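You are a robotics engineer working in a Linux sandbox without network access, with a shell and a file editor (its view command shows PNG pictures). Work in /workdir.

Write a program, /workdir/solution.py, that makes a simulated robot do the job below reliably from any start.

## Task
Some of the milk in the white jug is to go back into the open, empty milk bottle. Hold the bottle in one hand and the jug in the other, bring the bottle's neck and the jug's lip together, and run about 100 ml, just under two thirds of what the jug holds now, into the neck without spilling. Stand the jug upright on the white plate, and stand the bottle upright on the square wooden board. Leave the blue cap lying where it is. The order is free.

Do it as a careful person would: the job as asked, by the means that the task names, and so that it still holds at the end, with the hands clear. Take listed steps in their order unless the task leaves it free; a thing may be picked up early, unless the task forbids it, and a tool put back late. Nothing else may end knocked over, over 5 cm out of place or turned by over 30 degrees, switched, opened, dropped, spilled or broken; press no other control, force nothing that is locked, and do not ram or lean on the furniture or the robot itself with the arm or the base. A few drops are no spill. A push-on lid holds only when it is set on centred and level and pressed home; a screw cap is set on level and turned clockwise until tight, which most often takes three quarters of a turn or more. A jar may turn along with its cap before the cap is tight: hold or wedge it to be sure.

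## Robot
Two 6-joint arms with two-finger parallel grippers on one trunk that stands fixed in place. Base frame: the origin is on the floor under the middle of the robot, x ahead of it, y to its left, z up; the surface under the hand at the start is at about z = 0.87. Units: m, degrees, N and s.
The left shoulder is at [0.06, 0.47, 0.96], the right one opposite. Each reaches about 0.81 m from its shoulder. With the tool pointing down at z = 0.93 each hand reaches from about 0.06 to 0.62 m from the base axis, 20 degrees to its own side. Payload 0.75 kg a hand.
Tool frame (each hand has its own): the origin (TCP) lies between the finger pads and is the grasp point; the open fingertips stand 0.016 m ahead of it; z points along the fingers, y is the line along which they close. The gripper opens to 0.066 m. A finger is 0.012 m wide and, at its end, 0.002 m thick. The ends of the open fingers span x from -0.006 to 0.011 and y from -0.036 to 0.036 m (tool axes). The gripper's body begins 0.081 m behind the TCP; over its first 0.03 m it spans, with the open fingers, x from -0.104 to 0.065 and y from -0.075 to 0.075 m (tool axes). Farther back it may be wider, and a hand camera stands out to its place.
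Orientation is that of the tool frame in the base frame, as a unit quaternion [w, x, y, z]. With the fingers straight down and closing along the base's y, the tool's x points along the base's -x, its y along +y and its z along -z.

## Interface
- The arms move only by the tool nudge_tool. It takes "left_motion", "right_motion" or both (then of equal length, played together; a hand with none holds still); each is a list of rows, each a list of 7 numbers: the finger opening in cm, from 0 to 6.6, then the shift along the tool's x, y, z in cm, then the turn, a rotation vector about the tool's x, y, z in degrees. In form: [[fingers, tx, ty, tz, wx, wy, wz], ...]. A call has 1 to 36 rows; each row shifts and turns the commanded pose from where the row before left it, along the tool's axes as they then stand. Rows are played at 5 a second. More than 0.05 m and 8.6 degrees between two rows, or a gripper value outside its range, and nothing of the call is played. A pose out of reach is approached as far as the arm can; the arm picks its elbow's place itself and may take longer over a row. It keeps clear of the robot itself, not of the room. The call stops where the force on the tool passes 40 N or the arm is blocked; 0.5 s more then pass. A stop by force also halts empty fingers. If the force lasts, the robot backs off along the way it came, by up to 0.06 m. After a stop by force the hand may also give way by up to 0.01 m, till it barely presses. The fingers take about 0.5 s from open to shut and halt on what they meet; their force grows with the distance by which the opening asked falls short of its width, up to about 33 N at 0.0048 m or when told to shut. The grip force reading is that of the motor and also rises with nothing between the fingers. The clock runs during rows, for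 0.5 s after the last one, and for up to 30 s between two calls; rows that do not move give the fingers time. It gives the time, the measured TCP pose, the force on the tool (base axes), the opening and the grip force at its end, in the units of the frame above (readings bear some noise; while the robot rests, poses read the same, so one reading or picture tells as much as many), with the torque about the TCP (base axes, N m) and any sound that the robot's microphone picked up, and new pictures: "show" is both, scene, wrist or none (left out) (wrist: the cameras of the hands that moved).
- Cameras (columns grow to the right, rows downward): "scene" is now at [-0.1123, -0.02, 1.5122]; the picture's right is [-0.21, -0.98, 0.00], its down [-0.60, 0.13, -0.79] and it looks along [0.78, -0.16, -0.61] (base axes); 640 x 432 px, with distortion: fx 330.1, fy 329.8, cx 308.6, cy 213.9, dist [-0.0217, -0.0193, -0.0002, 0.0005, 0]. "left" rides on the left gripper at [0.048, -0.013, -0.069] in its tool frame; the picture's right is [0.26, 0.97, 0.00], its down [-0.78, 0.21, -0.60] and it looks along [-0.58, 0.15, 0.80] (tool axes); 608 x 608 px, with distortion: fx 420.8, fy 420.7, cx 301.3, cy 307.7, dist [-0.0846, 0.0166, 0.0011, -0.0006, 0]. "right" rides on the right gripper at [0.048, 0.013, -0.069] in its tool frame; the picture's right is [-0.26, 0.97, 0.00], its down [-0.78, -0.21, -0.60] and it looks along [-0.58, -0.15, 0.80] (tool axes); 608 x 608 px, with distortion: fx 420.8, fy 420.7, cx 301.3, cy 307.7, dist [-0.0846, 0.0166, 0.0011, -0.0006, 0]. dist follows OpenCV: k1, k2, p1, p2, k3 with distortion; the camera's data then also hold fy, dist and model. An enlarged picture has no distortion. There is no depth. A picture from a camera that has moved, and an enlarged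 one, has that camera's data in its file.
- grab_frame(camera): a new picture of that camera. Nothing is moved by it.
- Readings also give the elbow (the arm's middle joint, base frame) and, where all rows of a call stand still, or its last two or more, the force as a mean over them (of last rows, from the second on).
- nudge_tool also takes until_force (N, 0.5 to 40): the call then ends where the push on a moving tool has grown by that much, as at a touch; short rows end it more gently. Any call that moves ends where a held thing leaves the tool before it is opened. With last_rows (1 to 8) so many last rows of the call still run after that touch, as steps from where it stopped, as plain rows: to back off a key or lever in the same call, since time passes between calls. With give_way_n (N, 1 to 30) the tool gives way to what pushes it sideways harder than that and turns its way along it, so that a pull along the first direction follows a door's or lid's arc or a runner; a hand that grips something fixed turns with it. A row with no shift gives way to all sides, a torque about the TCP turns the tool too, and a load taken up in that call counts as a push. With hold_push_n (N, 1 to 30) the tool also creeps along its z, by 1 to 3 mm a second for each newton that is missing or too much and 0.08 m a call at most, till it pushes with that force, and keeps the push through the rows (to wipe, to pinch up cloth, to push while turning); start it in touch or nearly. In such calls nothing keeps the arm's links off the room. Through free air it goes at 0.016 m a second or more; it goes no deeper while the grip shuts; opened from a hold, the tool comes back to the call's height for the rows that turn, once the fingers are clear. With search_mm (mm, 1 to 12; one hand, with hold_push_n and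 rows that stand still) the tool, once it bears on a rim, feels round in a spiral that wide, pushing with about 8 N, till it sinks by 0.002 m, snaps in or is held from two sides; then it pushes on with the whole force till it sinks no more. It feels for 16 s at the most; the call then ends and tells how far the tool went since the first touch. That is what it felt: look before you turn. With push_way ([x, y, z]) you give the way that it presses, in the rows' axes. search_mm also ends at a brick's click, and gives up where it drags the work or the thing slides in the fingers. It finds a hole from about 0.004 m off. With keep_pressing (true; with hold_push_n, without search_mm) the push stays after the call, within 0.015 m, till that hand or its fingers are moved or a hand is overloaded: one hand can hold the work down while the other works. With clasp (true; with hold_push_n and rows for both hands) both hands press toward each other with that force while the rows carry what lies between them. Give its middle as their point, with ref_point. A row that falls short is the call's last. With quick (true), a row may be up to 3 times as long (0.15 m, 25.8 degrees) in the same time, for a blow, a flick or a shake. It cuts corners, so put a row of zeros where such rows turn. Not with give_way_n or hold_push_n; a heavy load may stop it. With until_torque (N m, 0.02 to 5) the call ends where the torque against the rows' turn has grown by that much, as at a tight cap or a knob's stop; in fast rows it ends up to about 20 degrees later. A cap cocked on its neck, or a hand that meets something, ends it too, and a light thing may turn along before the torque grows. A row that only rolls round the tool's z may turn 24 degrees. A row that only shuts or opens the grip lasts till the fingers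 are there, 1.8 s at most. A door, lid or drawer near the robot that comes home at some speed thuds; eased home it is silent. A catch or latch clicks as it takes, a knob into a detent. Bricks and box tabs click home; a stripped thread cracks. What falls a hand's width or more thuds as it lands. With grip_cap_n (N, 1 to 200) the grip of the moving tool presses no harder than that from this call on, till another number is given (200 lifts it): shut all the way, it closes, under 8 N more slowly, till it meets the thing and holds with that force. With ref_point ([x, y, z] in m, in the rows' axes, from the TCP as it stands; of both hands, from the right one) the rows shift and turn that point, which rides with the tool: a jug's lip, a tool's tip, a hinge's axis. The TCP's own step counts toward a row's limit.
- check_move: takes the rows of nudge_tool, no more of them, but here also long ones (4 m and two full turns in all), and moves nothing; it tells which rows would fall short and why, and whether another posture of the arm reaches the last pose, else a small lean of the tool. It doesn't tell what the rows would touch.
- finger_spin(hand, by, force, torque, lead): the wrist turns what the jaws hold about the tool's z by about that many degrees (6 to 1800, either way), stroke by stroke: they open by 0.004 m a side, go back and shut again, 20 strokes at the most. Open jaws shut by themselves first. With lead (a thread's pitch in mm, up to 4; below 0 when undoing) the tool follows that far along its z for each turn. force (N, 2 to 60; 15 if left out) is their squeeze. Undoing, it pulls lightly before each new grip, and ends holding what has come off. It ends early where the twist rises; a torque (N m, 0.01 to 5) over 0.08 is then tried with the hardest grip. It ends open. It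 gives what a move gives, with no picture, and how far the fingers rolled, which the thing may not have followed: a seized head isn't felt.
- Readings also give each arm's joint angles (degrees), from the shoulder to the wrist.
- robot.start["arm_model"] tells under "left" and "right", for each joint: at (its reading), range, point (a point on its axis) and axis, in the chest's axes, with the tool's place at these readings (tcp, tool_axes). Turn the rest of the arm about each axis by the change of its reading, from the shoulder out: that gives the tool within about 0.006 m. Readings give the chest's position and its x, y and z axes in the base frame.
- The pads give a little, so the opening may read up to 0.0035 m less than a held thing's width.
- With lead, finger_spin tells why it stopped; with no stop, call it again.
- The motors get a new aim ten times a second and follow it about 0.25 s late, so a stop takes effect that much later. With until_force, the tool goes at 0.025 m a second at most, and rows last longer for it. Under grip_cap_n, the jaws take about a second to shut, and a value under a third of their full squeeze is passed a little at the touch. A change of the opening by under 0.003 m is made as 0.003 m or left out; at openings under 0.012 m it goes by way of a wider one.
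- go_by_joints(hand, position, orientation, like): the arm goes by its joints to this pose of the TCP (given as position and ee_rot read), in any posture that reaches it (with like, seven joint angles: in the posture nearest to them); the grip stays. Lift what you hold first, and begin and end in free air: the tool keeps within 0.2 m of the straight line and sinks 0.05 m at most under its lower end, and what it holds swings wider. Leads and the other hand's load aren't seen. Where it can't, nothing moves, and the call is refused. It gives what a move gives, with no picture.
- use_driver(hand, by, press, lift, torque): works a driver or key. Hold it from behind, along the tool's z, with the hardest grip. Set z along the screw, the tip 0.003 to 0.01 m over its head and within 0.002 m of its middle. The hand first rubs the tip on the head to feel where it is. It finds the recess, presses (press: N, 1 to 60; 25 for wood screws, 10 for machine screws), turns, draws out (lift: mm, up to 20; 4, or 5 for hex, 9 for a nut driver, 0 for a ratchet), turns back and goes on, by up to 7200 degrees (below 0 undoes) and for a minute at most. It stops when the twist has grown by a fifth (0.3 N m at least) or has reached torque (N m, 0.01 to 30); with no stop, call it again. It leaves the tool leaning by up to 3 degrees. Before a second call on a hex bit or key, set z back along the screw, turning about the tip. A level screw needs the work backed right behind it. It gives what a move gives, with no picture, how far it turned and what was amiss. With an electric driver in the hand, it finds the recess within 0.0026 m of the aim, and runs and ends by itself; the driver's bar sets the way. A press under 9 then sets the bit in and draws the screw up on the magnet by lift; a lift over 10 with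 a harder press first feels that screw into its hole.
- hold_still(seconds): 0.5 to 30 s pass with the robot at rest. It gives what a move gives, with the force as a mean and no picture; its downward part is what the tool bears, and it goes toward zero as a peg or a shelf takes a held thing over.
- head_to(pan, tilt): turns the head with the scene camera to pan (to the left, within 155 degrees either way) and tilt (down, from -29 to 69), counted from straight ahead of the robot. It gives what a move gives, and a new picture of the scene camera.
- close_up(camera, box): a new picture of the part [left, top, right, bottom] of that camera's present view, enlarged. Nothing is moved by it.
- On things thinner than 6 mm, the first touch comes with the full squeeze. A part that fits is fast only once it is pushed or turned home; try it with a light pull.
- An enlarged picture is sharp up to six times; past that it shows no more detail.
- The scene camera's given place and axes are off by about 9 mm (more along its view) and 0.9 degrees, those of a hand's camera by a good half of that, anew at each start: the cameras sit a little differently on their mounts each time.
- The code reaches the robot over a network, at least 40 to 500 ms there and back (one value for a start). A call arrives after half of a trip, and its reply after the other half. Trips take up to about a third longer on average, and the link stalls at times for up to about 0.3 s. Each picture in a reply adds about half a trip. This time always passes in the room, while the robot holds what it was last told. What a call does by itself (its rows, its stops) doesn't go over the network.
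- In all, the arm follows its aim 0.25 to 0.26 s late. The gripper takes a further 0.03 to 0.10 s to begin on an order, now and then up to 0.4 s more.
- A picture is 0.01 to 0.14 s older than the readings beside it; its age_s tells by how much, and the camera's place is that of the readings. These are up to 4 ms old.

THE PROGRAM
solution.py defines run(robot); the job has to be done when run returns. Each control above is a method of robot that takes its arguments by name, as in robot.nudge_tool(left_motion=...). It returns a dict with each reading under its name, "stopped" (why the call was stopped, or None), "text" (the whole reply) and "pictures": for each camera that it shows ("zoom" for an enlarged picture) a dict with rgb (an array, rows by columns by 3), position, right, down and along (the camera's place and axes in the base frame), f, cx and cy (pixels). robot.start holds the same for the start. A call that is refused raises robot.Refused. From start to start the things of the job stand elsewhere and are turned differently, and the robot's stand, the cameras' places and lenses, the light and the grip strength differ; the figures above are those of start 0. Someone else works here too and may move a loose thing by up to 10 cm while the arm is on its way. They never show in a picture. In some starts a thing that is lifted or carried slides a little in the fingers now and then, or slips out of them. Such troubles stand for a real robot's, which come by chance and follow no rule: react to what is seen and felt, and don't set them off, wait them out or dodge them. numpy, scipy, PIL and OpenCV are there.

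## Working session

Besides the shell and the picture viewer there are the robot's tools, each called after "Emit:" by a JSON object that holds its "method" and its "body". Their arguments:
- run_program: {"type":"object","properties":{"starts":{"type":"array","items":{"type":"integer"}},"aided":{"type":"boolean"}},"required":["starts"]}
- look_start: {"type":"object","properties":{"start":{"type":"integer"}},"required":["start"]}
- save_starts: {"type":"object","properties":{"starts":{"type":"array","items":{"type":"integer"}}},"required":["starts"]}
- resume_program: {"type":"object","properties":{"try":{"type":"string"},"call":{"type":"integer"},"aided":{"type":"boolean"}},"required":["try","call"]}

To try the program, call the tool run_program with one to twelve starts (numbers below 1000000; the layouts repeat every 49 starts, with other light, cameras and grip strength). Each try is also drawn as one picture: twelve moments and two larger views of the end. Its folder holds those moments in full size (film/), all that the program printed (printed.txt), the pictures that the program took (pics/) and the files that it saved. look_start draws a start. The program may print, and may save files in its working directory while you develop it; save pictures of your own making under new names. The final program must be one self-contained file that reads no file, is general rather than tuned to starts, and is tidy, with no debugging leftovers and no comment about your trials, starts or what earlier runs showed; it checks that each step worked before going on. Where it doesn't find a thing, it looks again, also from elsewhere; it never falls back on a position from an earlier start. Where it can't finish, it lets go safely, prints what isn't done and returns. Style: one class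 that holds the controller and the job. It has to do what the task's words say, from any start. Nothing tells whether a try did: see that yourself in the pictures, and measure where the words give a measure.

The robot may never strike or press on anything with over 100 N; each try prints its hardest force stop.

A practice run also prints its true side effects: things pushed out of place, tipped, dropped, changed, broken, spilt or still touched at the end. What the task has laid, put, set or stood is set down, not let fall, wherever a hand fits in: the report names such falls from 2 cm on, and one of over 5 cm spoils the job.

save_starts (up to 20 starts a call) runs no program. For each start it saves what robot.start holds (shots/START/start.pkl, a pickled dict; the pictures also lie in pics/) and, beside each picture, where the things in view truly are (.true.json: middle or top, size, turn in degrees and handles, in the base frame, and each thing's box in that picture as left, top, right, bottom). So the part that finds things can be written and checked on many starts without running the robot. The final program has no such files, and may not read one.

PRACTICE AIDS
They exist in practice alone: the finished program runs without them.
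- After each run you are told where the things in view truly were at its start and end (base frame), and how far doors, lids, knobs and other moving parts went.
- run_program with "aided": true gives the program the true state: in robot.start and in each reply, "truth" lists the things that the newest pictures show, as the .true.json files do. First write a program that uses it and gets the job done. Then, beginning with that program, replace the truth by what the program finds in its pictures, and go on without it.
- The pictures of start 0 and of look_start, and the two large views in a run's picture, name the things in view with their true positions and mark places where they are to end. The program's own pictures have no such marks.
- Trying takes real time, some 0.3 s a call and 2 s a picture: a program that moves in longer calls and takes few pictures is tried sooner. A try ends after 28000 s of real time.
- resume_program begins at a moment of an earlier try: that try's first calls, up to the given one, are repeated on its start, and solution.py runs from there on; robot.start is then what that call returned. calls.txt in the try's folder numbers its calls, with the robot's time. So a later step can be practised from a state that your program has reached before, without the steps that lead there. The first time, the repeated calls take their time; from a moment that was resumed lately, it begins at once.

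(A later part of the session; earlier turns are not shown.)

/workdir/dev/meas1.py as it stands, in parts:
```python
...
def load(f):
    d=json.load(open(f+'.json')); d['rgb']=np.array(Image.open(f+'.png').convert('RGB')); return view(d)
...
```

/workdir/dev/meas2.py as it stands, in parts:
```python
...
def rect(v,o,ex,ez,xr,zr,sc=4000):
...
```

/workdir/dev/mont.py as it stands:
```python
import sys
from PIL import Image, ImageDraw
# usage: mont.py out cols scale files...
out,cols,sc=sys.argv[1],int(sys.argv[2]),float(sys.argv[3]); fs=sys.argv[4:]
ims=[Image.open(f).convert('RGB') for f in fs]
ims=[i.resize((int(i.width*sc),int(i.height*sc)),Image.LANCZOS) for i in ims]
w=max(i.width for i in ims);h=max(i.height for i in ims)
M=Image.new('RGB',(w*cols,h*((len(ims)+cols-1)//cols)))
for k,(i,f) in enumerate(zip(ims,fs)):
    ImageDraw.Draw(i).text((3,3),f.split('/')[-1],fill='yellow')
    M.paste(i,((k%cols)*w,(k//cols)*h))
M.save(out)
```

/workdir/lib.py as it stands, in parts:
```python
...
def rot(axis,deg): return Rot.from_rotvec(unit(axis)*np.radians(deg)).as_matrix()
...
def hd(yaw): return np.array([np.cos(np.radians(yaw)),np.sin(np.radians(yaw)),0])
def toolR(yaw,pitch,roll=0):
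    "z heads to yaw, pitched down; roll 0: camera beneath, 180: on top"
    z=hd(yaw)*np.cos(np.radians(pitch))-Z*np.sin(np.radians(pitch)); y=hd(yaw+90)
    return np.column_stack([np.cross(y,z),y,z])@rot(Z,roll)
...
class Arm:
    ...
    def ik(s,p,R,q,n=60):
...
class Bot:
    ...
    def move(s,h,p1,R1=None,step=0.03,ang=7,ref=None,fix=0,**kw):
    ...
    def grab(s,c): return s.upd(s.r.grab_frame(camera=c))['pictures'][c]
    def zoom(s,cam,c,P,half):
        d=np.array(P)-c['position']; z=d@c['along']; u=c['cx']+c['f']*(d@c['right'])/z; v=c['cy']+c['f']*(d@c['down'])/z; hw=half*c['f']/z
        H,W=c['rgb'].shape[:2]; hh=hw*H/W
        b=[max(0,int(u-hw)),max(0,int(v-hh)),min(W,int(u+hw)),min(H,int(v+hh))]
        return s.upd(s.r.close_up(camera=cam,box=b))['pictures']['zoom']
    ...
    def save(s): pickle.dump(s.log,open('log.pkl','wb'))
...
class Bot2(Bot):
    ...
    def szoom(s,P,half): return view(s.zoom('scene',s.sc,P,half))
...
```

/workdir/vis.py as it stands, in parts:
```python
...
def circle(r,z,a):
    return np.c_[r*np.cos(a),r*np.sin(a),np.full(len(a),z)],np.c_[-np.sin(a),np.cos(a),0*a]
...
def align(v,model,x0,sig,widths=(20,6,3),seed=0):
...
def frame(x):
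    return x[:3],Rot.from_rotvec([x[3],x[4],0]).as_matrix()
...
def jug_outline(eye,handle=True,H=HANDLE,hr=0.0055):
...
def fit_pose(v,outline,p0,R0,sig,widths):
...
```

View /workdir/dev/v.png

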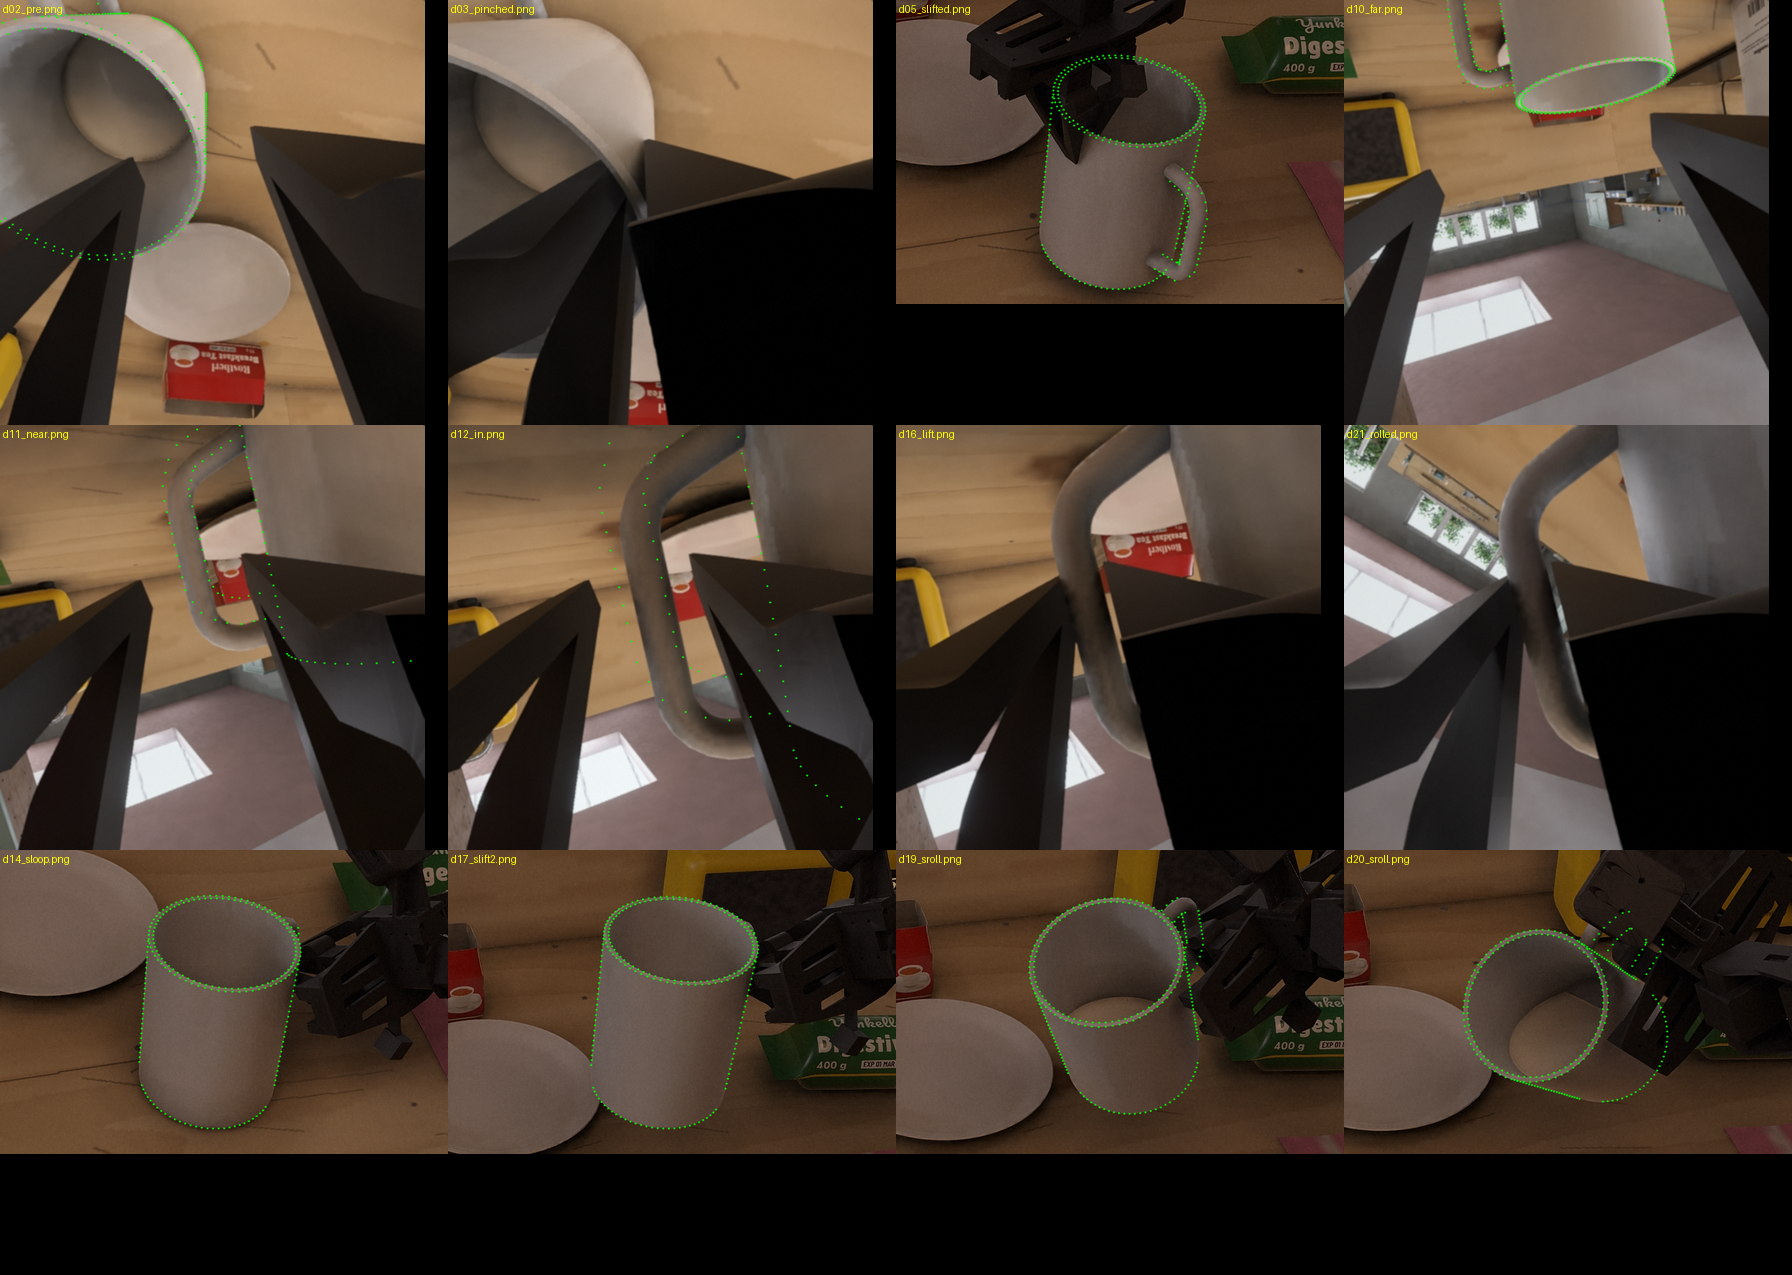

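```bash
cd /workdir
cat > dev/cfg.py <<'EOF'
import sys; sys.path.insert(0,'/workdir')
from lib import *
import itertools
np.set_printoptions(precision=0,suppress=True,linewidth=200)
d=pickle.load(open('shots/0/start.pkl','rb')); L=Arm(d,'left'); Rr=Arm(d,'right')
EYE=np.array([-0.1123,-0.02,1.5122])
def boxes(h):
    s=1 if h=='right' else -1
    return [((-.03,-.075,-.115),(.03,.075,-.081)),((-.104,-.025,-.125),(-.02,.025,-.07)),((-.035,-.04,-.23),(.035,.04,-.11)),((.035,s*.013-.013,-.095),(.066,s*.013+.013,-.069)),((-.022,-.045,-.081),(.022,.045,-.04)),((-.012,-.03,-.04),(.015,.03,-.0))]
def sdf(P,h,p,R):
    Q=(P-p)@R; return np.min([np.linalg.norm(np.maximum(0,np.maximum(np.array(a)-Q,Q-np.array(b))),axis=-1) for a,b in boxes(h)],0)
def pts(h,p,R):
    return np.vstack([np.array(list(itertools.product(*[np.linspace(a[i],b[i],4) for i in range(3)]))) for a,b in boxes(h)])@R.T+p
a=np.linspace(0,2*np.pi,24,endpoint=False)
def jugpose(neck,m,t):
    R=rot(hd(m+90),t)@rot(Z,m+180); return neck+Z*0.012-R@np.array([-0.047,0,0]),R
res=[]
for nx,ny,m,phi,lo,lp in itertools.product((0.36,0.42,0.48),(-0.08,0,0.08),(150,165,180,190,200),(20,30),(-15,15,25),(15,)):
    neck=np.array([nx,ny,1.14]); G=toolR(90,phi); g=np.array([0.08,0,-0.05])
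    az=np.degrees(np.arctan2(ny-0.47,nx-0.06)); Rl=toolR(az+lo,lp,180); pl=neck-Z*0.008
    q=np.array([40,0,90,60,40,-60.]); Q=[];ok=True
    for t in (30,45,60,70,84):
        jp,Rj=jugpose(neck,m,t); p,R=jp+Rj@g,Rj@G
        q,e=Rr.ik(p,R,q); Q.append(q); ok&=e<1e-3
    Q=np.array(Q)
    if not ok: continue
    jp,Rj=jugpose(neck,m,78); p,R=jp+Rj@g,Rj@G
    J_=np.vstack([np.c_[0.049*np.cos(a),0.049*np.sin(a),0*a+z] for z in (0,-0.04,-0.08,-0.13)])@Rj.T+jp
    c1=sdf(pts('right',p,R),'left',pl,Rl).min(); c2=sdf(J_[J_[:,2]>1.165],'left',pl,Rl).min()
    T=np.vstack([J_[:24],neck+0.0175*np.c_[np.cos(a),np.sin(a),0*a]]); S=T[:,None]+np.linspace(0.01,0.4,50)[None,:,None]*((EYE-T)/np.linalg.norm(EYE-T,axis=1)[:,None])[:,None]
    D=np.minimum(sdf(S,'right',p,R),sdf(S,'left',pl,Rl)).min(1); vr=(D[:24]>0.002).mean(); vn=(D[24:]>0.002).mean()
    res.append((nx,ny,m,phi,lo,c1,c2,vr,vn,np.abs(Q[2:,4]).min(),np.abs(Q[:,5]).max(),Q[0],Q[-1]))
res=[r for r in res if r[5]>0.03 and r[6]>0.015 and r[9]>17]
for r in sorted(res,key=lambda r:-(r[7]+r[8]+min(r[9],30)/60))[:22]: print('%.2f %.2f m%d phi%d lo%d clr %.3f %.3f vis %.2f %.2f q6 %.0f q7 %.0f'%r[:11],r[11],r[12])
EOF
time python3 dev/cfg.py
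```

```text
0.36 -0.08 m180 phi20 lo25 clr 0.073 0.016 vis 0.88 0.25 q6 36 q7 165 [  27.   18.   71.   68.   55. -108.] [  34.   -0.   86.   81.   36. -165.]
0.42 0.00 m180 phi20 lo25 clr 0.070 0.020 vis 0.83 0.25 q6 34 q7 151 [ 31.  49.  18.  54.  62. -83.] [  38.   20.   58.   69.   34. -151.]
0.42 -0.08 m180 phi20 lo25 clr 0.071 0.018 vis 0.88 0.21 q6 41 q7 162 [  24.   31.   50.   65.   61. -101.] [  30.   10.   73.   79.   41. -162.]
0.36 0.08 m180 phi20 lo15 clr 0.073 0.015 vis 0.92 0.25 q6 25 q7 135 [ 42.  48.  19.  46.  54. -75.] [  51.   24.   53.   52.   25. -135.]
0.36 0.00 m180 phi20 lo25 clr 0.072 0.018 vis 0.83 0.25 q6 28 q7 156 [ 35.  28.  56.  61.  50. -97.] [  44.   10.   73.   72.   28. -156.]
0.48 0.08 m150 phi20 lo-15 clr 0.071 0.020 vis 0.75 0.33 q6 27 q7 63 [ 39.  43.  29.  17.  37. -49.] [ 50.  37.  29. -23.  27. -63.]
0.36 0.08 m180 phi20 lo25 clr 0.070 0.020 vis 0.88 0.25 q6 25 q7 135 [ 42.  48.  19.  46.  54. -75.] [  51.   24.   53.   52.   25. -135.]
0.48 -0.08 m165 phi20 lo15 clr 0.070 0.023 vis 0.83 0.21 q6 27 q7 153 [ 21.  31.  50.  59.  50. -94.] [  30.   13.   69.   69.   27. -153.]
0.42 -0.08 m180 phi30 lo25 clr 0.065 0.018 vis 0.79 0.21 q6 28 q7 156 [ 26.  30.  46.  50.  61. -89.] [  34.    6.   78.   72.   28. -156.]
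0.42 -0.08 m165 phi20 lo15 clr 0.070 0.021 vis 0.83 0.25 q6 22 q7 157 [  24.   18.   72.   64.   44. -102.] [  34.    2.   83.   73.   22. -157.]
0.42 0.08 m165 phi20 lo15 clr 0.069 0.026 vis 0.83 0.29 q6 19 q7 99 [ 40.  43.  29.  36.  43. -68.] [ 50.  28.  47.  15.  19. -99.]
0.42 0.08 m150 phi20 lo-15 clr 0.071 0.018 vis 0.71 0.33 q6 23 q7 46 [ 44.  27.  57.  14.  24. -46.] [ 56.  24.  52. -46.  23. -40.]
0.42 0.08 m150 phi30 lo-15 clr 0.065 0.018 vis 0.58 0.33 q6 36 q7 33 [ 46.  32.  44.  -3.  40. -31.] [ 60.  29.  44. -58.  36. -31.]
0.48 0.08 m150 phi20 lo15 clr 0.058 0.029 vis 0.75 0.21 q6 27 q7 63 [ 39.  43.  29.  17.  37. -49.] [ 50.  37.  29. -23.  27. -63.]
0.48 -0.08 m165 phi20 lo25 clr 0.067 0.027 vis 0.79 0.17 q6 27 q7 153 [ 21.  31.  50.  59.  50. -94.] [  30.   13.   69.   69.   27. -153.]
0.36 0.08 m150 phi20 lo-15 clr 0.073 0.015 vis 0.71 0.33 q6 22 q7 34 [ 49.  17.  72.   2.  18. -34.] [ 63.  17.  64. -64.  25. -22.]
0.36 -0.08 m180 phi30 lo25 clr 0.067 0.016 vis 0.79 0.25 q6 22 q7 156 [ 29.  17.  68.  52.  53. -94.] [  39.   -3.   89.   72.   22. -156.]
0.42 0.08 m150 phi20 lo15 clr 0.061 0.029 vis 0.71 0.29 q6 23 q7 46 [ 44.  27.  57.  14.  24. -46.] [ 56.  24.  52. -46.  23. -40.]
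0.36 0.08 m150 phi30 lo-15 clr 0.067 0.015 vis 0.54 0.33 q6 38 q7 21 [ 51.  21.  62. -12.  34. -21.] [ 66.  21.  56. -69.  39. -19.]
0.42 0.08 m150 phi30 lo15 clr 0.052 0.029 vis 0.58 0.29 q6 36 q7 33 [ 46.  32.  44.  -3.  40. -31.] [ 60.  29.  44. -58.  36. -31.]
0.42 -0.08 m165 phi20 lo25 clr 0.069 0.026 vis 0.79 0.21 q6 22 q7 157 [  24.   18.   72.   64.   44. -102.] [  34.    2.   83.   73.   22. -157.]
0.36 0.00 m150 phi30 lo15 clr 0.056 0.027 vis 0.58 0.29 q6 29 q7 33 [ 44.   8.  80.  -0.  28. -33.] [ 62.   5.  79. -75.  33. -10.]
real	0m5.171s
user	0m5.259s
sys	0m0.056s
```

```bash
cd /workdir; cat > solution.py <<'EOF'
import sys,os
sys.path.insert(0,'/workdir')
from lib import *
def run(robot):
    b=Bot2(robot)
    B=b.truth['milk bottle']; Jg=b.truth['plastic water jug']
    jug=np.array([*Jg['centre'][:2],1.0])-0.0195*hd(Jg['yaw'])
    b.szoom(jug-0.06*Z,0.135); b.szoom(np.array([*B['centre'][:2],1.10]),0.1); b.szoom(np.array(B['centre']),0.22)
    b.szoom(np.array(b.truth['side plate']['centre']),0.14); b.szoom(np.array(b.truth['veneered panel']['centre']),0.16)
    az=np.degrees(np.arctan2(jug[1]+0.47,jug[0]-0.06))
    b.move('right',jug+Z*0.075-hd(az)*0.035,toolR(az,90)); c=b.grab('right'); b.zoom('right',c,jug-Z*0.04,0.08)
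    b.save()
EOF
```

```text
(no output)
```

Emit:
{"method": "run_program", "body": {"starts": [1,2,8,10,21,29,30,36], "aided": true}}

```text
start 1: the program ran to its end; ended at 5 s after 8 calls; force stops 0; side effects: none; picture: runs/009_start1/film.png
truly, at the start (base frame, m): milk bottle middle [0.593, 0.1, 0.991], turned 109.0 degrees; plastic water jug middle [0.338, -0.129, 0.935], turned -123.0 degrees; side plate middle [0.603, -0.12, 0.88], turned 168.0 degrees; veneered panel middle [0.382, 0.331, 0.879], turned -131.0 degrees; dish cloth middle [0.382, -0.468, 0.871], its own corners [[0.476, -0.567, 0.871], [0.482, -0.379, 0.871], [0.294, -0.372, 0.871], [0.288, -0.56, 0.871]], 100% lying open; sandwich press switch middle [0.529, 0.49, 0.898], turned to -7.0 degrees (shut -7.0, open 7.0); packet of digestives middle [0.569, -0.48, 0.903], turned -100.0 degrees; sandwich press plate middle [0.643, 0.6, 0.963], turned to -0.0 degrees (shut 0.0, open 100.0)
truly, at the end (base frame, m): milk bottle middle [0.593, 0.1, 0.991], turned 109.0 degrees; plastic water jug middle [0.338, -0.129, 0.935], turned -123.0 degrees; side plate middle [0.603, -0.12, 0.88], turned 168.0 degrees; veneered panel middle [0.382, 0.331, 0.879], turned -131.0 degrees; lid middle [0.32, 0.03, 0.877], turned 90.0 degrees; sandwich press switch middle [0.529, 0.49, 0.898], turned to -7.0 degrees (shut -7.0, open 7.0); dish cloth middle [0.382, -0.468, 0.871], its own corners [[0.476, -0.567, 0.871], [0.482, -0.379, 0.871], [0.294, -0.372, 0.871], [0.288, -0.56, 0.871]], 100% lying open; sandwich press plate middle [0.643, 0.6, 0.963], turned to -0.0 degrees (shut 0.0, open 100.0)
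truly, parts that move: sandwich press switch turns from -7 (shut) to 7 (open) degrees: -7 at the start, -7 to -7 on the way, -7 at the end; sandwich press plate turns from 0 (shut) to 100 (open) degrees: -0 at the start, -0 to -0 on the way, -0 at the end

start 2: the program ran to its end; ended at 5 s after 8 calls; force stops 0; side effects: none; picture: runs/009_start2/film.png
truly, at the start (base frame, m): milk bottle middle [0.41, 0.055, 0.991], turned 169.0 degrees; plastic water jug middle [0.463, -0.26, 0.935], turned 103.0 degrees; side plate middle [0.659, -0.119, 0.88], turned 82.0 degrees; veneered panel middle [0.458, 0.343, 0.879], turned 142.0 degrees; dish cloth middle [0.432, -0.568, 0.871], its own corners [[0.526, -0.667, 0.871], [0.532, -0.479, 0.871], [0.344, -0.472, 0.871], [0.338, -0.66, 0.871]], 100% lying open; sandwich press switch middle [0.579, 0.39, 0.898], turned to -7.0 degrees (shut -7.0, open 7.0); packet of digestives middle [0.619, -0.58, 0.903], turned -100.0 degrees; sandwich press plate middle [0.693, 0.5, 0.963], turned to -0.0 degrees (shut 0.0, open 100.0)
truly, at the end (base frame, m): milk bottle middle [0.41, 0.055, 0.991], turned 169.0 degrees; plastic water jug middle [0.463, -0.26, 0.935], turned 103.0 degrees; side plate middle [0.659, -0.119, 0.88], turned 82.0 degrees; veneered panel middle [0.458, 0.343, 0.879], turned 142.0 degrees; lid middle [0.37, -0.07, 0.877], turned 90.0 degrees; dish cloth middle [0.432, -0.568, 0.871], its own corners [[0.526, -0.667, 0.871], [0.532, -0.479, 0.871], [0.344, -0.472, 0.871], [0.338, -0.66, 0.871]], 100% lying open; packet of digestives middle [0.619, -0.58, 0.903], turned -100.0 degrees; sandwich press switch middle [0.579, 0.39, 0.898], turned to -7.0 degrees (shut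 -7.0, open 7.0); sandwich press plate middle [0.693, 0.5, 0.963], turned to -0.0 degrees (shut 0.0, open 100.0)
truly, parts that move: sandwich press switch turns from -7 (shut) to 7 (open) degrees: -7 at the start, -7 to -7 on the way, -7 at the end; sandwich press plate turns from 0 (shut) to 100 (open) degrees: -0 at the start, -0 to -0 on the way, -0 at the end

start 8: the program ran to its end; ended at 7 s after 8 calls; force stops 0; side effects: none; picture: runs/009_start8/film.png
truly, at the start (base frame, m): milk bottle middle [0.49, -0.04, 0.991], turned 85.0 degrees; plastic water jug middle [0.37, -0.233, 0.935], turned -99.0 degrees; side plate middle [0.67, -0.123, 0.88], turned 90.0 degrees; veneered panel middle [0.458, 0.307, 0.879], turned -131.0 degrees; dish cloth middle [0.432, -0.518, 0.871], its own corners [[0.526, -0.617, 0.871], [0.532, -0.429, 0.871], [0.344, -0.422, 0.871], [0.338, -0.61, 0.871]], 100% lying open; sandwich press switch middle [0.579, 0.44, 0.898], turned to -7.0 degrees (shut -7.0, open 7.0); packet of digestives middle [0.619, -0.53, 0.903], turned -100.0 degrees; sandwich press plate middle [0.693, 0.55, 0.963], turned to -0.0 degrees (shut 0.0, open 100.0)
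truly, at the end (base frame, m): milk bottle middle [0.49, -0.04, 0.991], turned 85.0 degrees; plastic water jug middle [0.37, -0.233, 0.935], turned -99.0 degrees; side plate middle [0.67, -0.123, 0.88], turned 90.0 degrees; veneered panel middle [0.458, 0.307, 0.879], turned -131.0 degrees; lid middle [0.37, -0.02, 0.877], turned 90.0 degrees; dish cloth middle [0.432, -0.518, 0.871], its own corners [[0.526, -0.617, 0.871], [0.532, -0.429, 0.871], [0.344, -0.422, 0.871], [0.338, -0.61, 0.871]], 100% lying open; sandwich press switch middle [0.579, 0.44, 0.898], turned to -7.0 degrees (shut -7.0, open 7.0); packet of digestives middle [0.619, -0.53, 0.903], turned -100.0 degrees; sandwich press plate middle [0.693, 0.55, 0.963], turned to -0.0 degrees (shut 0.0, open 100.0)
truly, parts that move: sandwich press switch turns from -7 (shut) to 7 (open) degrees: -7 at the start, -7 to -7 on the way, -7 at the end; sandwich press plate turns from 0 (shut) to 100 (open) degrees: -0 at the start, -0 to -0 on the way, -0 at the end

start 10: the program ran to its end; ended at 4 s after 8 calls; force stops 0; side effects: none; picture: runs/009_start10/film.png
truly, at the start (base frame, m): milk bottle middle [0.413, 0.075, 0.991], turned -130.0 degrees; plastic water jug middle [0.359, -0.211, 0.935], turned 106.0 degrees; side plate middle [0.62, -0.099, 0.88], turned 90.0 degrees; veneered panel middle [0.42, 0.32, 0.879], turned 161.0 degrees; dish cloth middle [0.382, -0.568, 0.871], its own corners [[0.476, -0.667, 0.871], [0.482, -0.479, 0.871], [0.294, -0.472, 0.871], [0.288, -0.66, 0.871]], 100% lying open; sandwich press switch middle [0.529, 0.39, 0.898], turned to -7.0 degrees (shut -7.0, open 7.0); packet of digestives middle [0.569, -0.58, 0.903],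 turned -100.0 degrees; sandwich press plate middle [0.643, 0.5, 0.963], turned to -0.0 degrees (shut 0.0, open 100.0); sandwich press middle [0.666, 0.5, 0.904], turned -90.0 degrees
truly, at the end (base frame, m): milk bottle middle [0.413, 0.075, 0.991], turned -130.0 degrees; plastic water jug middle [0.359, -0.211, 0.935], turned 106.0 degrees; side plate middle [0.62, -0.099, 0.88], turned 90.0 degrees; veneered panel middle [0.42, 0.32, 0.879], turned 161.0 degrees; lid middle [0.32, -0.07, 0.877], turned 90.0 degrees; sandwich press switch middle [0.529, 0.39, 0.898], turned to -7.0 degrees (shut -7.0, open 7.0); dish cloth middle [0.382, -0.568, 0.871], its own corners [[0.476, -0.667, 0.871], [0.482, -0.479, 0.871], [0.294, -0.472, 0.871], [0.288, -0.66, 0.871]], 100% lying open; sandwich press plate middle [0.643, 0.5, 0.963], turned to -0.0 degrees (shut 0.0, open 100.0); packet of digestives middle [0.569, -0.58, 0.903], turned -100.0 degrees; sandwich press middle [0.666, 0.5, 0.904], turned -90.0 degrees
truly, parts that move: sandwich press switch turns from -7 (shut) to 7 (open) degrees: -7 at the start, -7 to -7 on the way, -7 at the end; sandwich press plate turns from 0 (shut) to 100 (open) degrees: -0 at the start, -0 to -0 on the way, -0 at the end

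start 21: the program ran to its end; ended at 6 s after 8 calls; force stops 0; side effects: none; picture: runs/009_start21/film.png
truly, at the start (base frame, m): milk bottle middle [0.332, 0.139, 0.991], turned -18.0 degrees; plastic water jug middle [0.409, -0.121, 0.935], turned 85.0 degrees; side plate middle [0.604, -0.093, 0.88], turned 82.0 degrees; veneered panel middle [0.386, 0.409, 0.879], turned 0.0 degrees; dish cloth middle [0.382, -0.518, 0.871], its own corners [[0.476, -0.617, 0.871], [0.482, -0.429, 0.871], [0.294, -0.422, 0.871], [0.288, -0.61, 0.871]], 100% lying open; sandwich press switch middle [0.529, 0.44, 0.898], turned to -7.0 degrees (shut -7.0, open 7.0); packet of digestives middle [0.569, -0.53, 0.903], turned -100.0 degrees; sandwich press plate middle [0.643, 0.55, 0.963], turned to -0.0 degrees (shut 0.0, open 100.0); sandwich press middle [0.666, 0.55, 0.904], turned -90.0 degrees
truly, at the end (base frame, m): milk bottle middle [0.332, 0.139, 0.991], turned -18.0 degrees; plastic water jug middle [0.409, -0.121, 0.935], turned 85.0 degrees; side plate middle [0.604, -0.093, 0.88], turned 82.0 degrees; veneered panel middle [0.386, 0.409, 0.879], turned 0.0 degrees; lid middle [0.32, -0.02, 0.877], turned 90.0 degrees; sandwich press switch middle [0.529, 0.44, 0.898], turned to -7.0 degrees (shut -7.0, open 7.0); sandwich press plate middle [0.643, 0.55, 0.963], turned to -0.0 degrees (shut 0.0, open 100.0); dish cloth middle [0.382, -0.518, 0.871], its own corners [[0.476, -0.617, 0.871], [0.482, -0.429, 0.871], [0.294, -0.422, 0.871], [0.288, -0.61, 0.871]], 100% lying open; tea box middle [0.77, -0.04, 0.909], turned -90.0 degrees; packet of digestives middle [0.569, -0.53, 0.903], turned -100.0 degrees
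truly, parts that move: sandwich press switch turns from -7 (shut) to 7 (open) degrees: -7 at the start, -7 to -7 on the way, -7 at the end; sandwich press plate turns from 0 (shut) to 100 (open) degrees: -0 at the start, -0 to -0 on the way, -0 at the end

start 29: the program ran to its end; ended at 4 s after 8 calls; force stops 0; side effects: none; picture: runs/009_start29/film.png
truly, at the start (base frame, m): milk bottle middle [0.447, -0.101, 0.991], turned -106.0 degrees; plastic water jug middle [0.36, -0.279, 0.935], turned -86.0 degrees; side plate middle [0.62, -0.213, 0.88], turned 90.0 degrees; veneered panel middle [0.397, 0.274, 0.879], turned 136.0 degrees; dish cloth middle [0.382, -0.468, 0.871], its own corners [[0.476, -0.567, 0.871], [0.482, -0.379, 0.871], [0.294, -0.372, 0.871], [0.288, -0.56, 0.871]], 100% lying open; sandwich press switch middle [0.529, 0.49, 0.898], turned to -7.0 degrees (shut -7.0, open 7.0); packet of digestives middle [0.569, -0.48, 0.903], turned -100.0 degrees; sandwich press plate middle [0.643, 0.6, 0.963], turned to -0.0 degrees (shut 0.0, open 100.0)
truly, at the end (base frame, m): milk bottle middle [0.447, -0.101, 0.991], turned -106.0 degrees; plastic water jug middle [0.36, -0.279, 0.935], turned -86.0 degrees; side plate middle [0.62, -0.213, 0.88], turned 90.0 degrees; veneered panel middle [0.397, 0.274, 0.879], turned 136.0 degrees; dish cloth middle [0.382, -0.468, 0.871], its own corners [[0.476, -0.567, 0.871], [0.482, -0.379, 0.871], [0.294, -0.372, 0.871], [0.288, -0.56, 0.871]], 100% lying open; sandwich press switch middle [0.529, 0.49, 0.898], turned to -7.0 degrees (shut -7.0, open 7.0); lid middle [0.32, 0.03, 0.877], turned 90.0 degrees; packet of digestives middle [0.569, -0.48, 0.903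], turned -100.0 degrees; sandwich press plate middle [0.643, 0.6, 0.963], turned to -0.0 degrees (shut 0.0, open 100.0)
truly, parts that move: sandwich press switch turns from -7 (shut) to 7 (open) degrees: -7 at the start, -7 to -7 on the way, -7 at the end; sandwich press plate turns from 0 (shut) to 100 (open) degrees: -0 at the start, -0 to -0 on the way, -0 at the end

start 30: the program ran to its end; ended at 4 s after 8 calls; force stops 0; side effects: none; picture: runs/009_start30/film.png
truly, at the start (base frame, m): milk bottle middle [0.525, 0.069, 0.991], turned 176.0 degrees; plastic water jug middle [0.446, -0.331, 0.935], turned -88.0 degrees; side plate middle [0.655, -0.172, 0.88], turned -83.0 degrees; veneered panel middle [0.52, 0.243, 0.879], turned -94.0 degrees; dish cloth middle [0.432, -0.518, 0.871], its own corners [[0.526, -0.617, 0.871], [0.532, -0.429, 0.871], [0.344, -0.422, 0.871], [0.338, -0.61, 0.871]], 100% lying open; sandwich press switch middle [0.579, 0.44, 0.898], turned to -7.0 degrees (shut -7.0, open 7.0); packet of digestives middle [0.619, -0.53, 0.903], turned -100.0 degrees; sandwich press plate middle [0.693, 0.55, 0.963], turned to -0.0 degrees (shut 0.0, open 100.0)
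truly, at the end (base frame, m): milk bottle middle [0.525, 0.069, 0.991], turned 176.0 degrees; plastic water jug middle [0.446, -0.331, 0.935], turned -88.0 degrees; side plate middle [0.655, -0.172, 0.88], turned -83.0 degrees; veneered panel middle [0.52, 0.243, 0.879], turned -94.0 degrees; dish cloth middle [0.432, -0.518, 0.871], its own corners [[0.526, -0.617, 0.871], [0.532, -0.429, 0.871], [0.344, -0.422, 0.871], [0.338, -0.61, 0.871]], 100% lying open; packet of digestives middle [0.619, -0.53, 0.903], turned -100.0 degrees; lid middle [0.37, -0.02, 0.877], turned 90.0 degrees; sandwich press switch middle [0.579, 0.44, 0.898], turned to -7.0 degrees (shut -7.0, open 7.0); sandwich press plate middle [0.693, 0.55, 0.963], turned to -0.0 degrees (shut 0.0, open 100.0)
truly, parts that move: sandwich press switch turns from -7 (shut) to 7 (open) degrees: -7 at the start, -7 to -7 on the way, -7 at the end; sandwich press plate turns from 0 (shut) to 100 (open) degrees: -0 at the start, -0 to -0 on the way, -0 at the end

start 36: the program ran to its end; ended at 4 s after 8 calls; force stops 0; side effects: none; picture: runs/009_start36/film.png
truly, at the start (base frame, m): milk bottle middle [0.472, 0.034, 0.991], turned 67.0 degrees; plastic water jug middle [0.331, -0.191, 0.935], turned 75.0 degrees; side plate middle [0.585, -0.164, 0.88], turned 92.0 degrees; veneered panel middle [0.473, 0.256, 0.879], turned -104.0 degrees; dish cloth middle [0.382, -0.518, 0.871], its own corners [[0.476, -0.617, 0.871], [0.482, -0.429, 0.871], [0.294, -0.422, 0.871], [0.288, -0.61, 0.871]], 100% lying open; sandwich press switch middle [0.529, 0.44, 0.898], turned to -7.0 degrees (shut -7.0, open 7.0); packet of digestives middle [0.569, -0.53, 0.903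], turned -100.0 degrees; sandwich press plate middle [0.643, 0.55, 0.963], turned to -0.0 degrees (shut 0.0, open 100.0); sandwich press middle [0.666, 0.55, 0.904], turned -90.0 degrees
truly, at the end (base frame, m): milk bottle middle [0.472, 0.034, 0.991], turned 67.0 degrees; plastic water jug middle [0.331, -0.191, 0.935], turned 75.0 degrees; side plate middle [0.585, -0.164, 0.88], turned 92.0 degrees; veneered panel middle [0.473, 0.256, 0.879], turned -104.0 degrees; lid middle [0.32, -0.02, 0.877], turned 90.0 degrees; sandwich press switch middle [0.529, 0.44, 0.898], turned to -7.0 degrees (shut -7.0, open 7.0); dish cloth middle [0.382, -0.518, 0.871], its own corners [[0.476, -0.617, 0.871], [0.482, -0.429, 0.871], [0.294, -0.422, 0.871], [0.288, -0.61, 0.871]], 100% lying open; sandwich press plate middle [0.643, 0.55, 0.963], turned to -0.0 degrees (shut 0.0, open 100.0); packet of digestives middle [0.569, -0.53, 0.903], turned -100.0 degrees; sandwich press middle [0.666, 0.55, 0.904], turned -90.0 degrees
truly, parts that move: sandwich press switch turns from -7 (shut) to 7 (open) degrees: -7 at the start, -7 to -7 on the way, -7 at the end; sandwich press plate turns from 0 (shut) to 100 (open) degrees: -0 at the start, -0 to -0 on the way, -0 at the end
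```

```bash
cd /workdir; cat > dev/meas3.py <<'EOF'
import sys; sys.path.insert(0,'/workdir'); sys.path.insert(0,'/workdir/dev')
from meas2 import *; from lib import rot
out=[];out2=[];N=[]
for s in (1,2,8,10,21,29,30,36):
    T={t['name']:t for t in json.load(open(f'shots/{s}/pics/000_scene.true.json'))['things']}; J=T['plastic water jug']; B=T['milk bottle']
    v=load(f'runs/009_start{s}/pics/001_zoom'); jug=np.r_[J['centre'][:2],1.0]-0.0195*hd(J['yaw'])
    p,R,i=fit_pose(v,lambda e:jug_outline(e,False),jug,rot(Z,J['yaw']),[.012]*3+[.02,.02,1e-5],(80,30,10,5,3,3))
    Q=R@rot(Z,J['yaw']).T
    out.append(rect(v,p,R[:,0],R[:,2],(0.04,0.095),(-0.12,0.0)))
    # correct the camera by the jug, then place the neck
    v=load(f'runs/009_start{s}/pics/002_zoom'); v['eye']=jug+Q.T@(v['eye']-p); v['R']=Q.T@v['R']
    def model(x,xr):
        pp,R=frame(x); P,T=circle(x[5],0,np.linspace(0,2*np.pi,80,endpoint=False)); return pp+P@R.T,T@R.T
    c=np.r_[B['centre'][:2],1.113]
    x,info=align(v,model,np.r_[c+0.007*hd(B['yaw']),0,0,0.0175],[0.01,0.01,0.0001,0.005,0.005,0.001],widths=(80,30,10,5,3,3)); d=x[:3]-c
    print(s,'cam off',p-jug,np.degrees(Rot.from_matrix(Q).as_rotvec()),'%.2f'%i['score'],'neck along %.4f side %.4f r %.4f sc %.2f'%(d@hd(B['yaw']),d@hd(B['yaw']+90),x[5],info['score']),B['yaw'])
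    v=load(f'runs/009_start{s}/pics/008_zoom'); out2.append(cv2.resize(v['rgb'],(440,440)))
Image.fromarray(np.vstack([np.hstack(out)[:,:1760],np.hstack(out2[:4]),np.hstack(out2[4:])])).save('dev/v.png')
EOF
python3 dev/meas3.py
```

```text
1 cam off [-0.0122 -0.003   0.016 ] [ 0.0926 -0.3844 -0.    ] 0.62 neck along -0.0009 side 0.0157 r 0.0173 sc 0.63 109.0
2 cam off [-0.0002 -0.0059 -0.004 ] [-0.9134 -0.132   0.    ] 0.64 neck along 0.0044 side 0.0087 r 0.0175 sc 0.76 169.0
8 cam off [-0.0067 -0.0129  0.002 ] [-0.2008  0.0384  0.    ] 0.67 neck along -0.0028 side 0.0095 r 0.0174 sc 0.76 85.0Traceback (most recent call last):
  File "/workdir/dev/meas3.py", line 17, in <module>
    v=load(f'runs/009_start{s}/pics/008_zoom'); out2.append(cv2.resize(v['rgb'],(440,440)))
  File "/workdir/dev/meas1.py", line 6, in load
    d=json.load(open(f+'.json')); d['rgb']=np.array(Image.open(f+'.png').convert('RGB')); return view(d)
                ~~~~^^^^^^^^^^^
FileNotFoundError: [Errno 2] No such file or directory: 'runs/009_start8/pics/008_zoom.json'
```

View /workdir/dev/v.png

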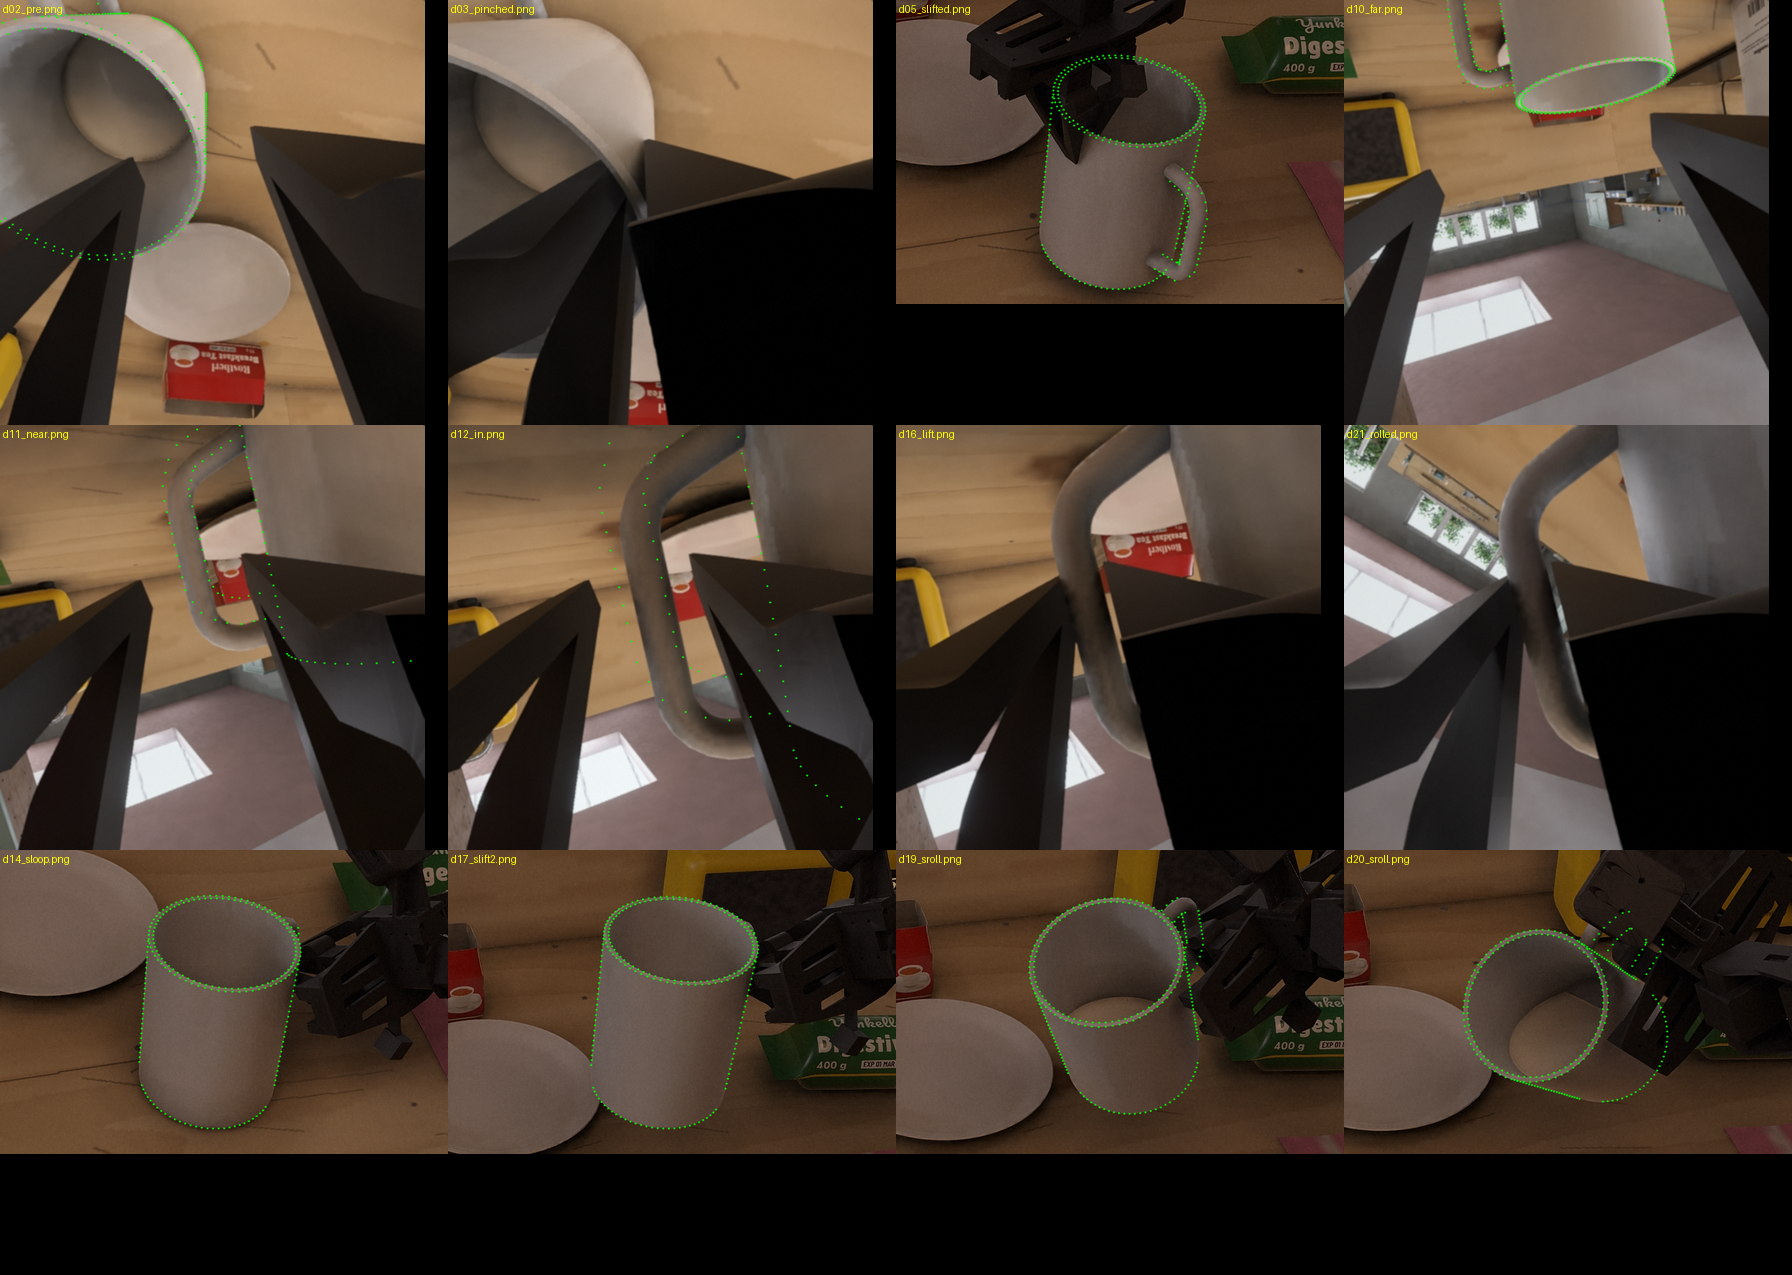

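```bash
cd /workdir; sed -i "s#v=load(f'runs/009_start{s}/pics/008_zoom');#import glob; v=load(sorted(glob.glob(f'runs/009_start{s}/pics/*zoom.png'))[-1][:-4]);#" dev/meas3.py; python3 dev/meas3.py && cp dev/v.png dev/v2.png
```

```text
1 cam off [-0.0122 -0.003   0.016 ] [ 0.0926 -0.3844 -0.    ] 0.62 neck along -0.0009 side 0.0157 r 0.0173 sc 0.63 109.0
2 cam off [-0.0002 -0.0059 -0.004 ] [-0.9134 -0.132   0.    ] 0.64 neck along 0.0044 side 0.0087 r 0.0175 sc 0.76 169.0
8 cam off [-0.0067 -0.0129  0.002 ] [-0.2008  0.0384  0.    ] 0.67 neck along -0.0028 side 0.0095 r 0.0174 sc 0.76 85.0
10 cam off [-0.0218 -0.005   0.0073] [-0.1853  0.1372 -0.    ] 0.66 neck along 0.0078 side 0.0036 r 0.0174 sc 0.83 -130.0
21 cam off [-0.0098  0.0086  0.0106] [ 0.7028 -1.3904  0.    ] 0.61 neck along -0.0019 side -0.0084 r 0.0174 sc 0.70 -18.0
29 cam off [-0.0098  0.0055  0.0041] [-0.2742 -0.503   0.    ] 0.66 neck along 0.0043 side -0.0081 r 0.0174 sc 0.77 -106.0
30 cam off [-0.0289  0.0041  0.0162] [ 0.0771  0.1871 -0.    ] 0.67 neck along 0.0071 side 0.0089 r 0.0174 sc 0.73 176.0
36 cam off [-0.0213  0.0061  0.034 ] [-1.0456 -0.6764  0.    ] 0.61 neck along -0.0098 side 0.0122 r 0.0174 sc 0.69 67.0
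```

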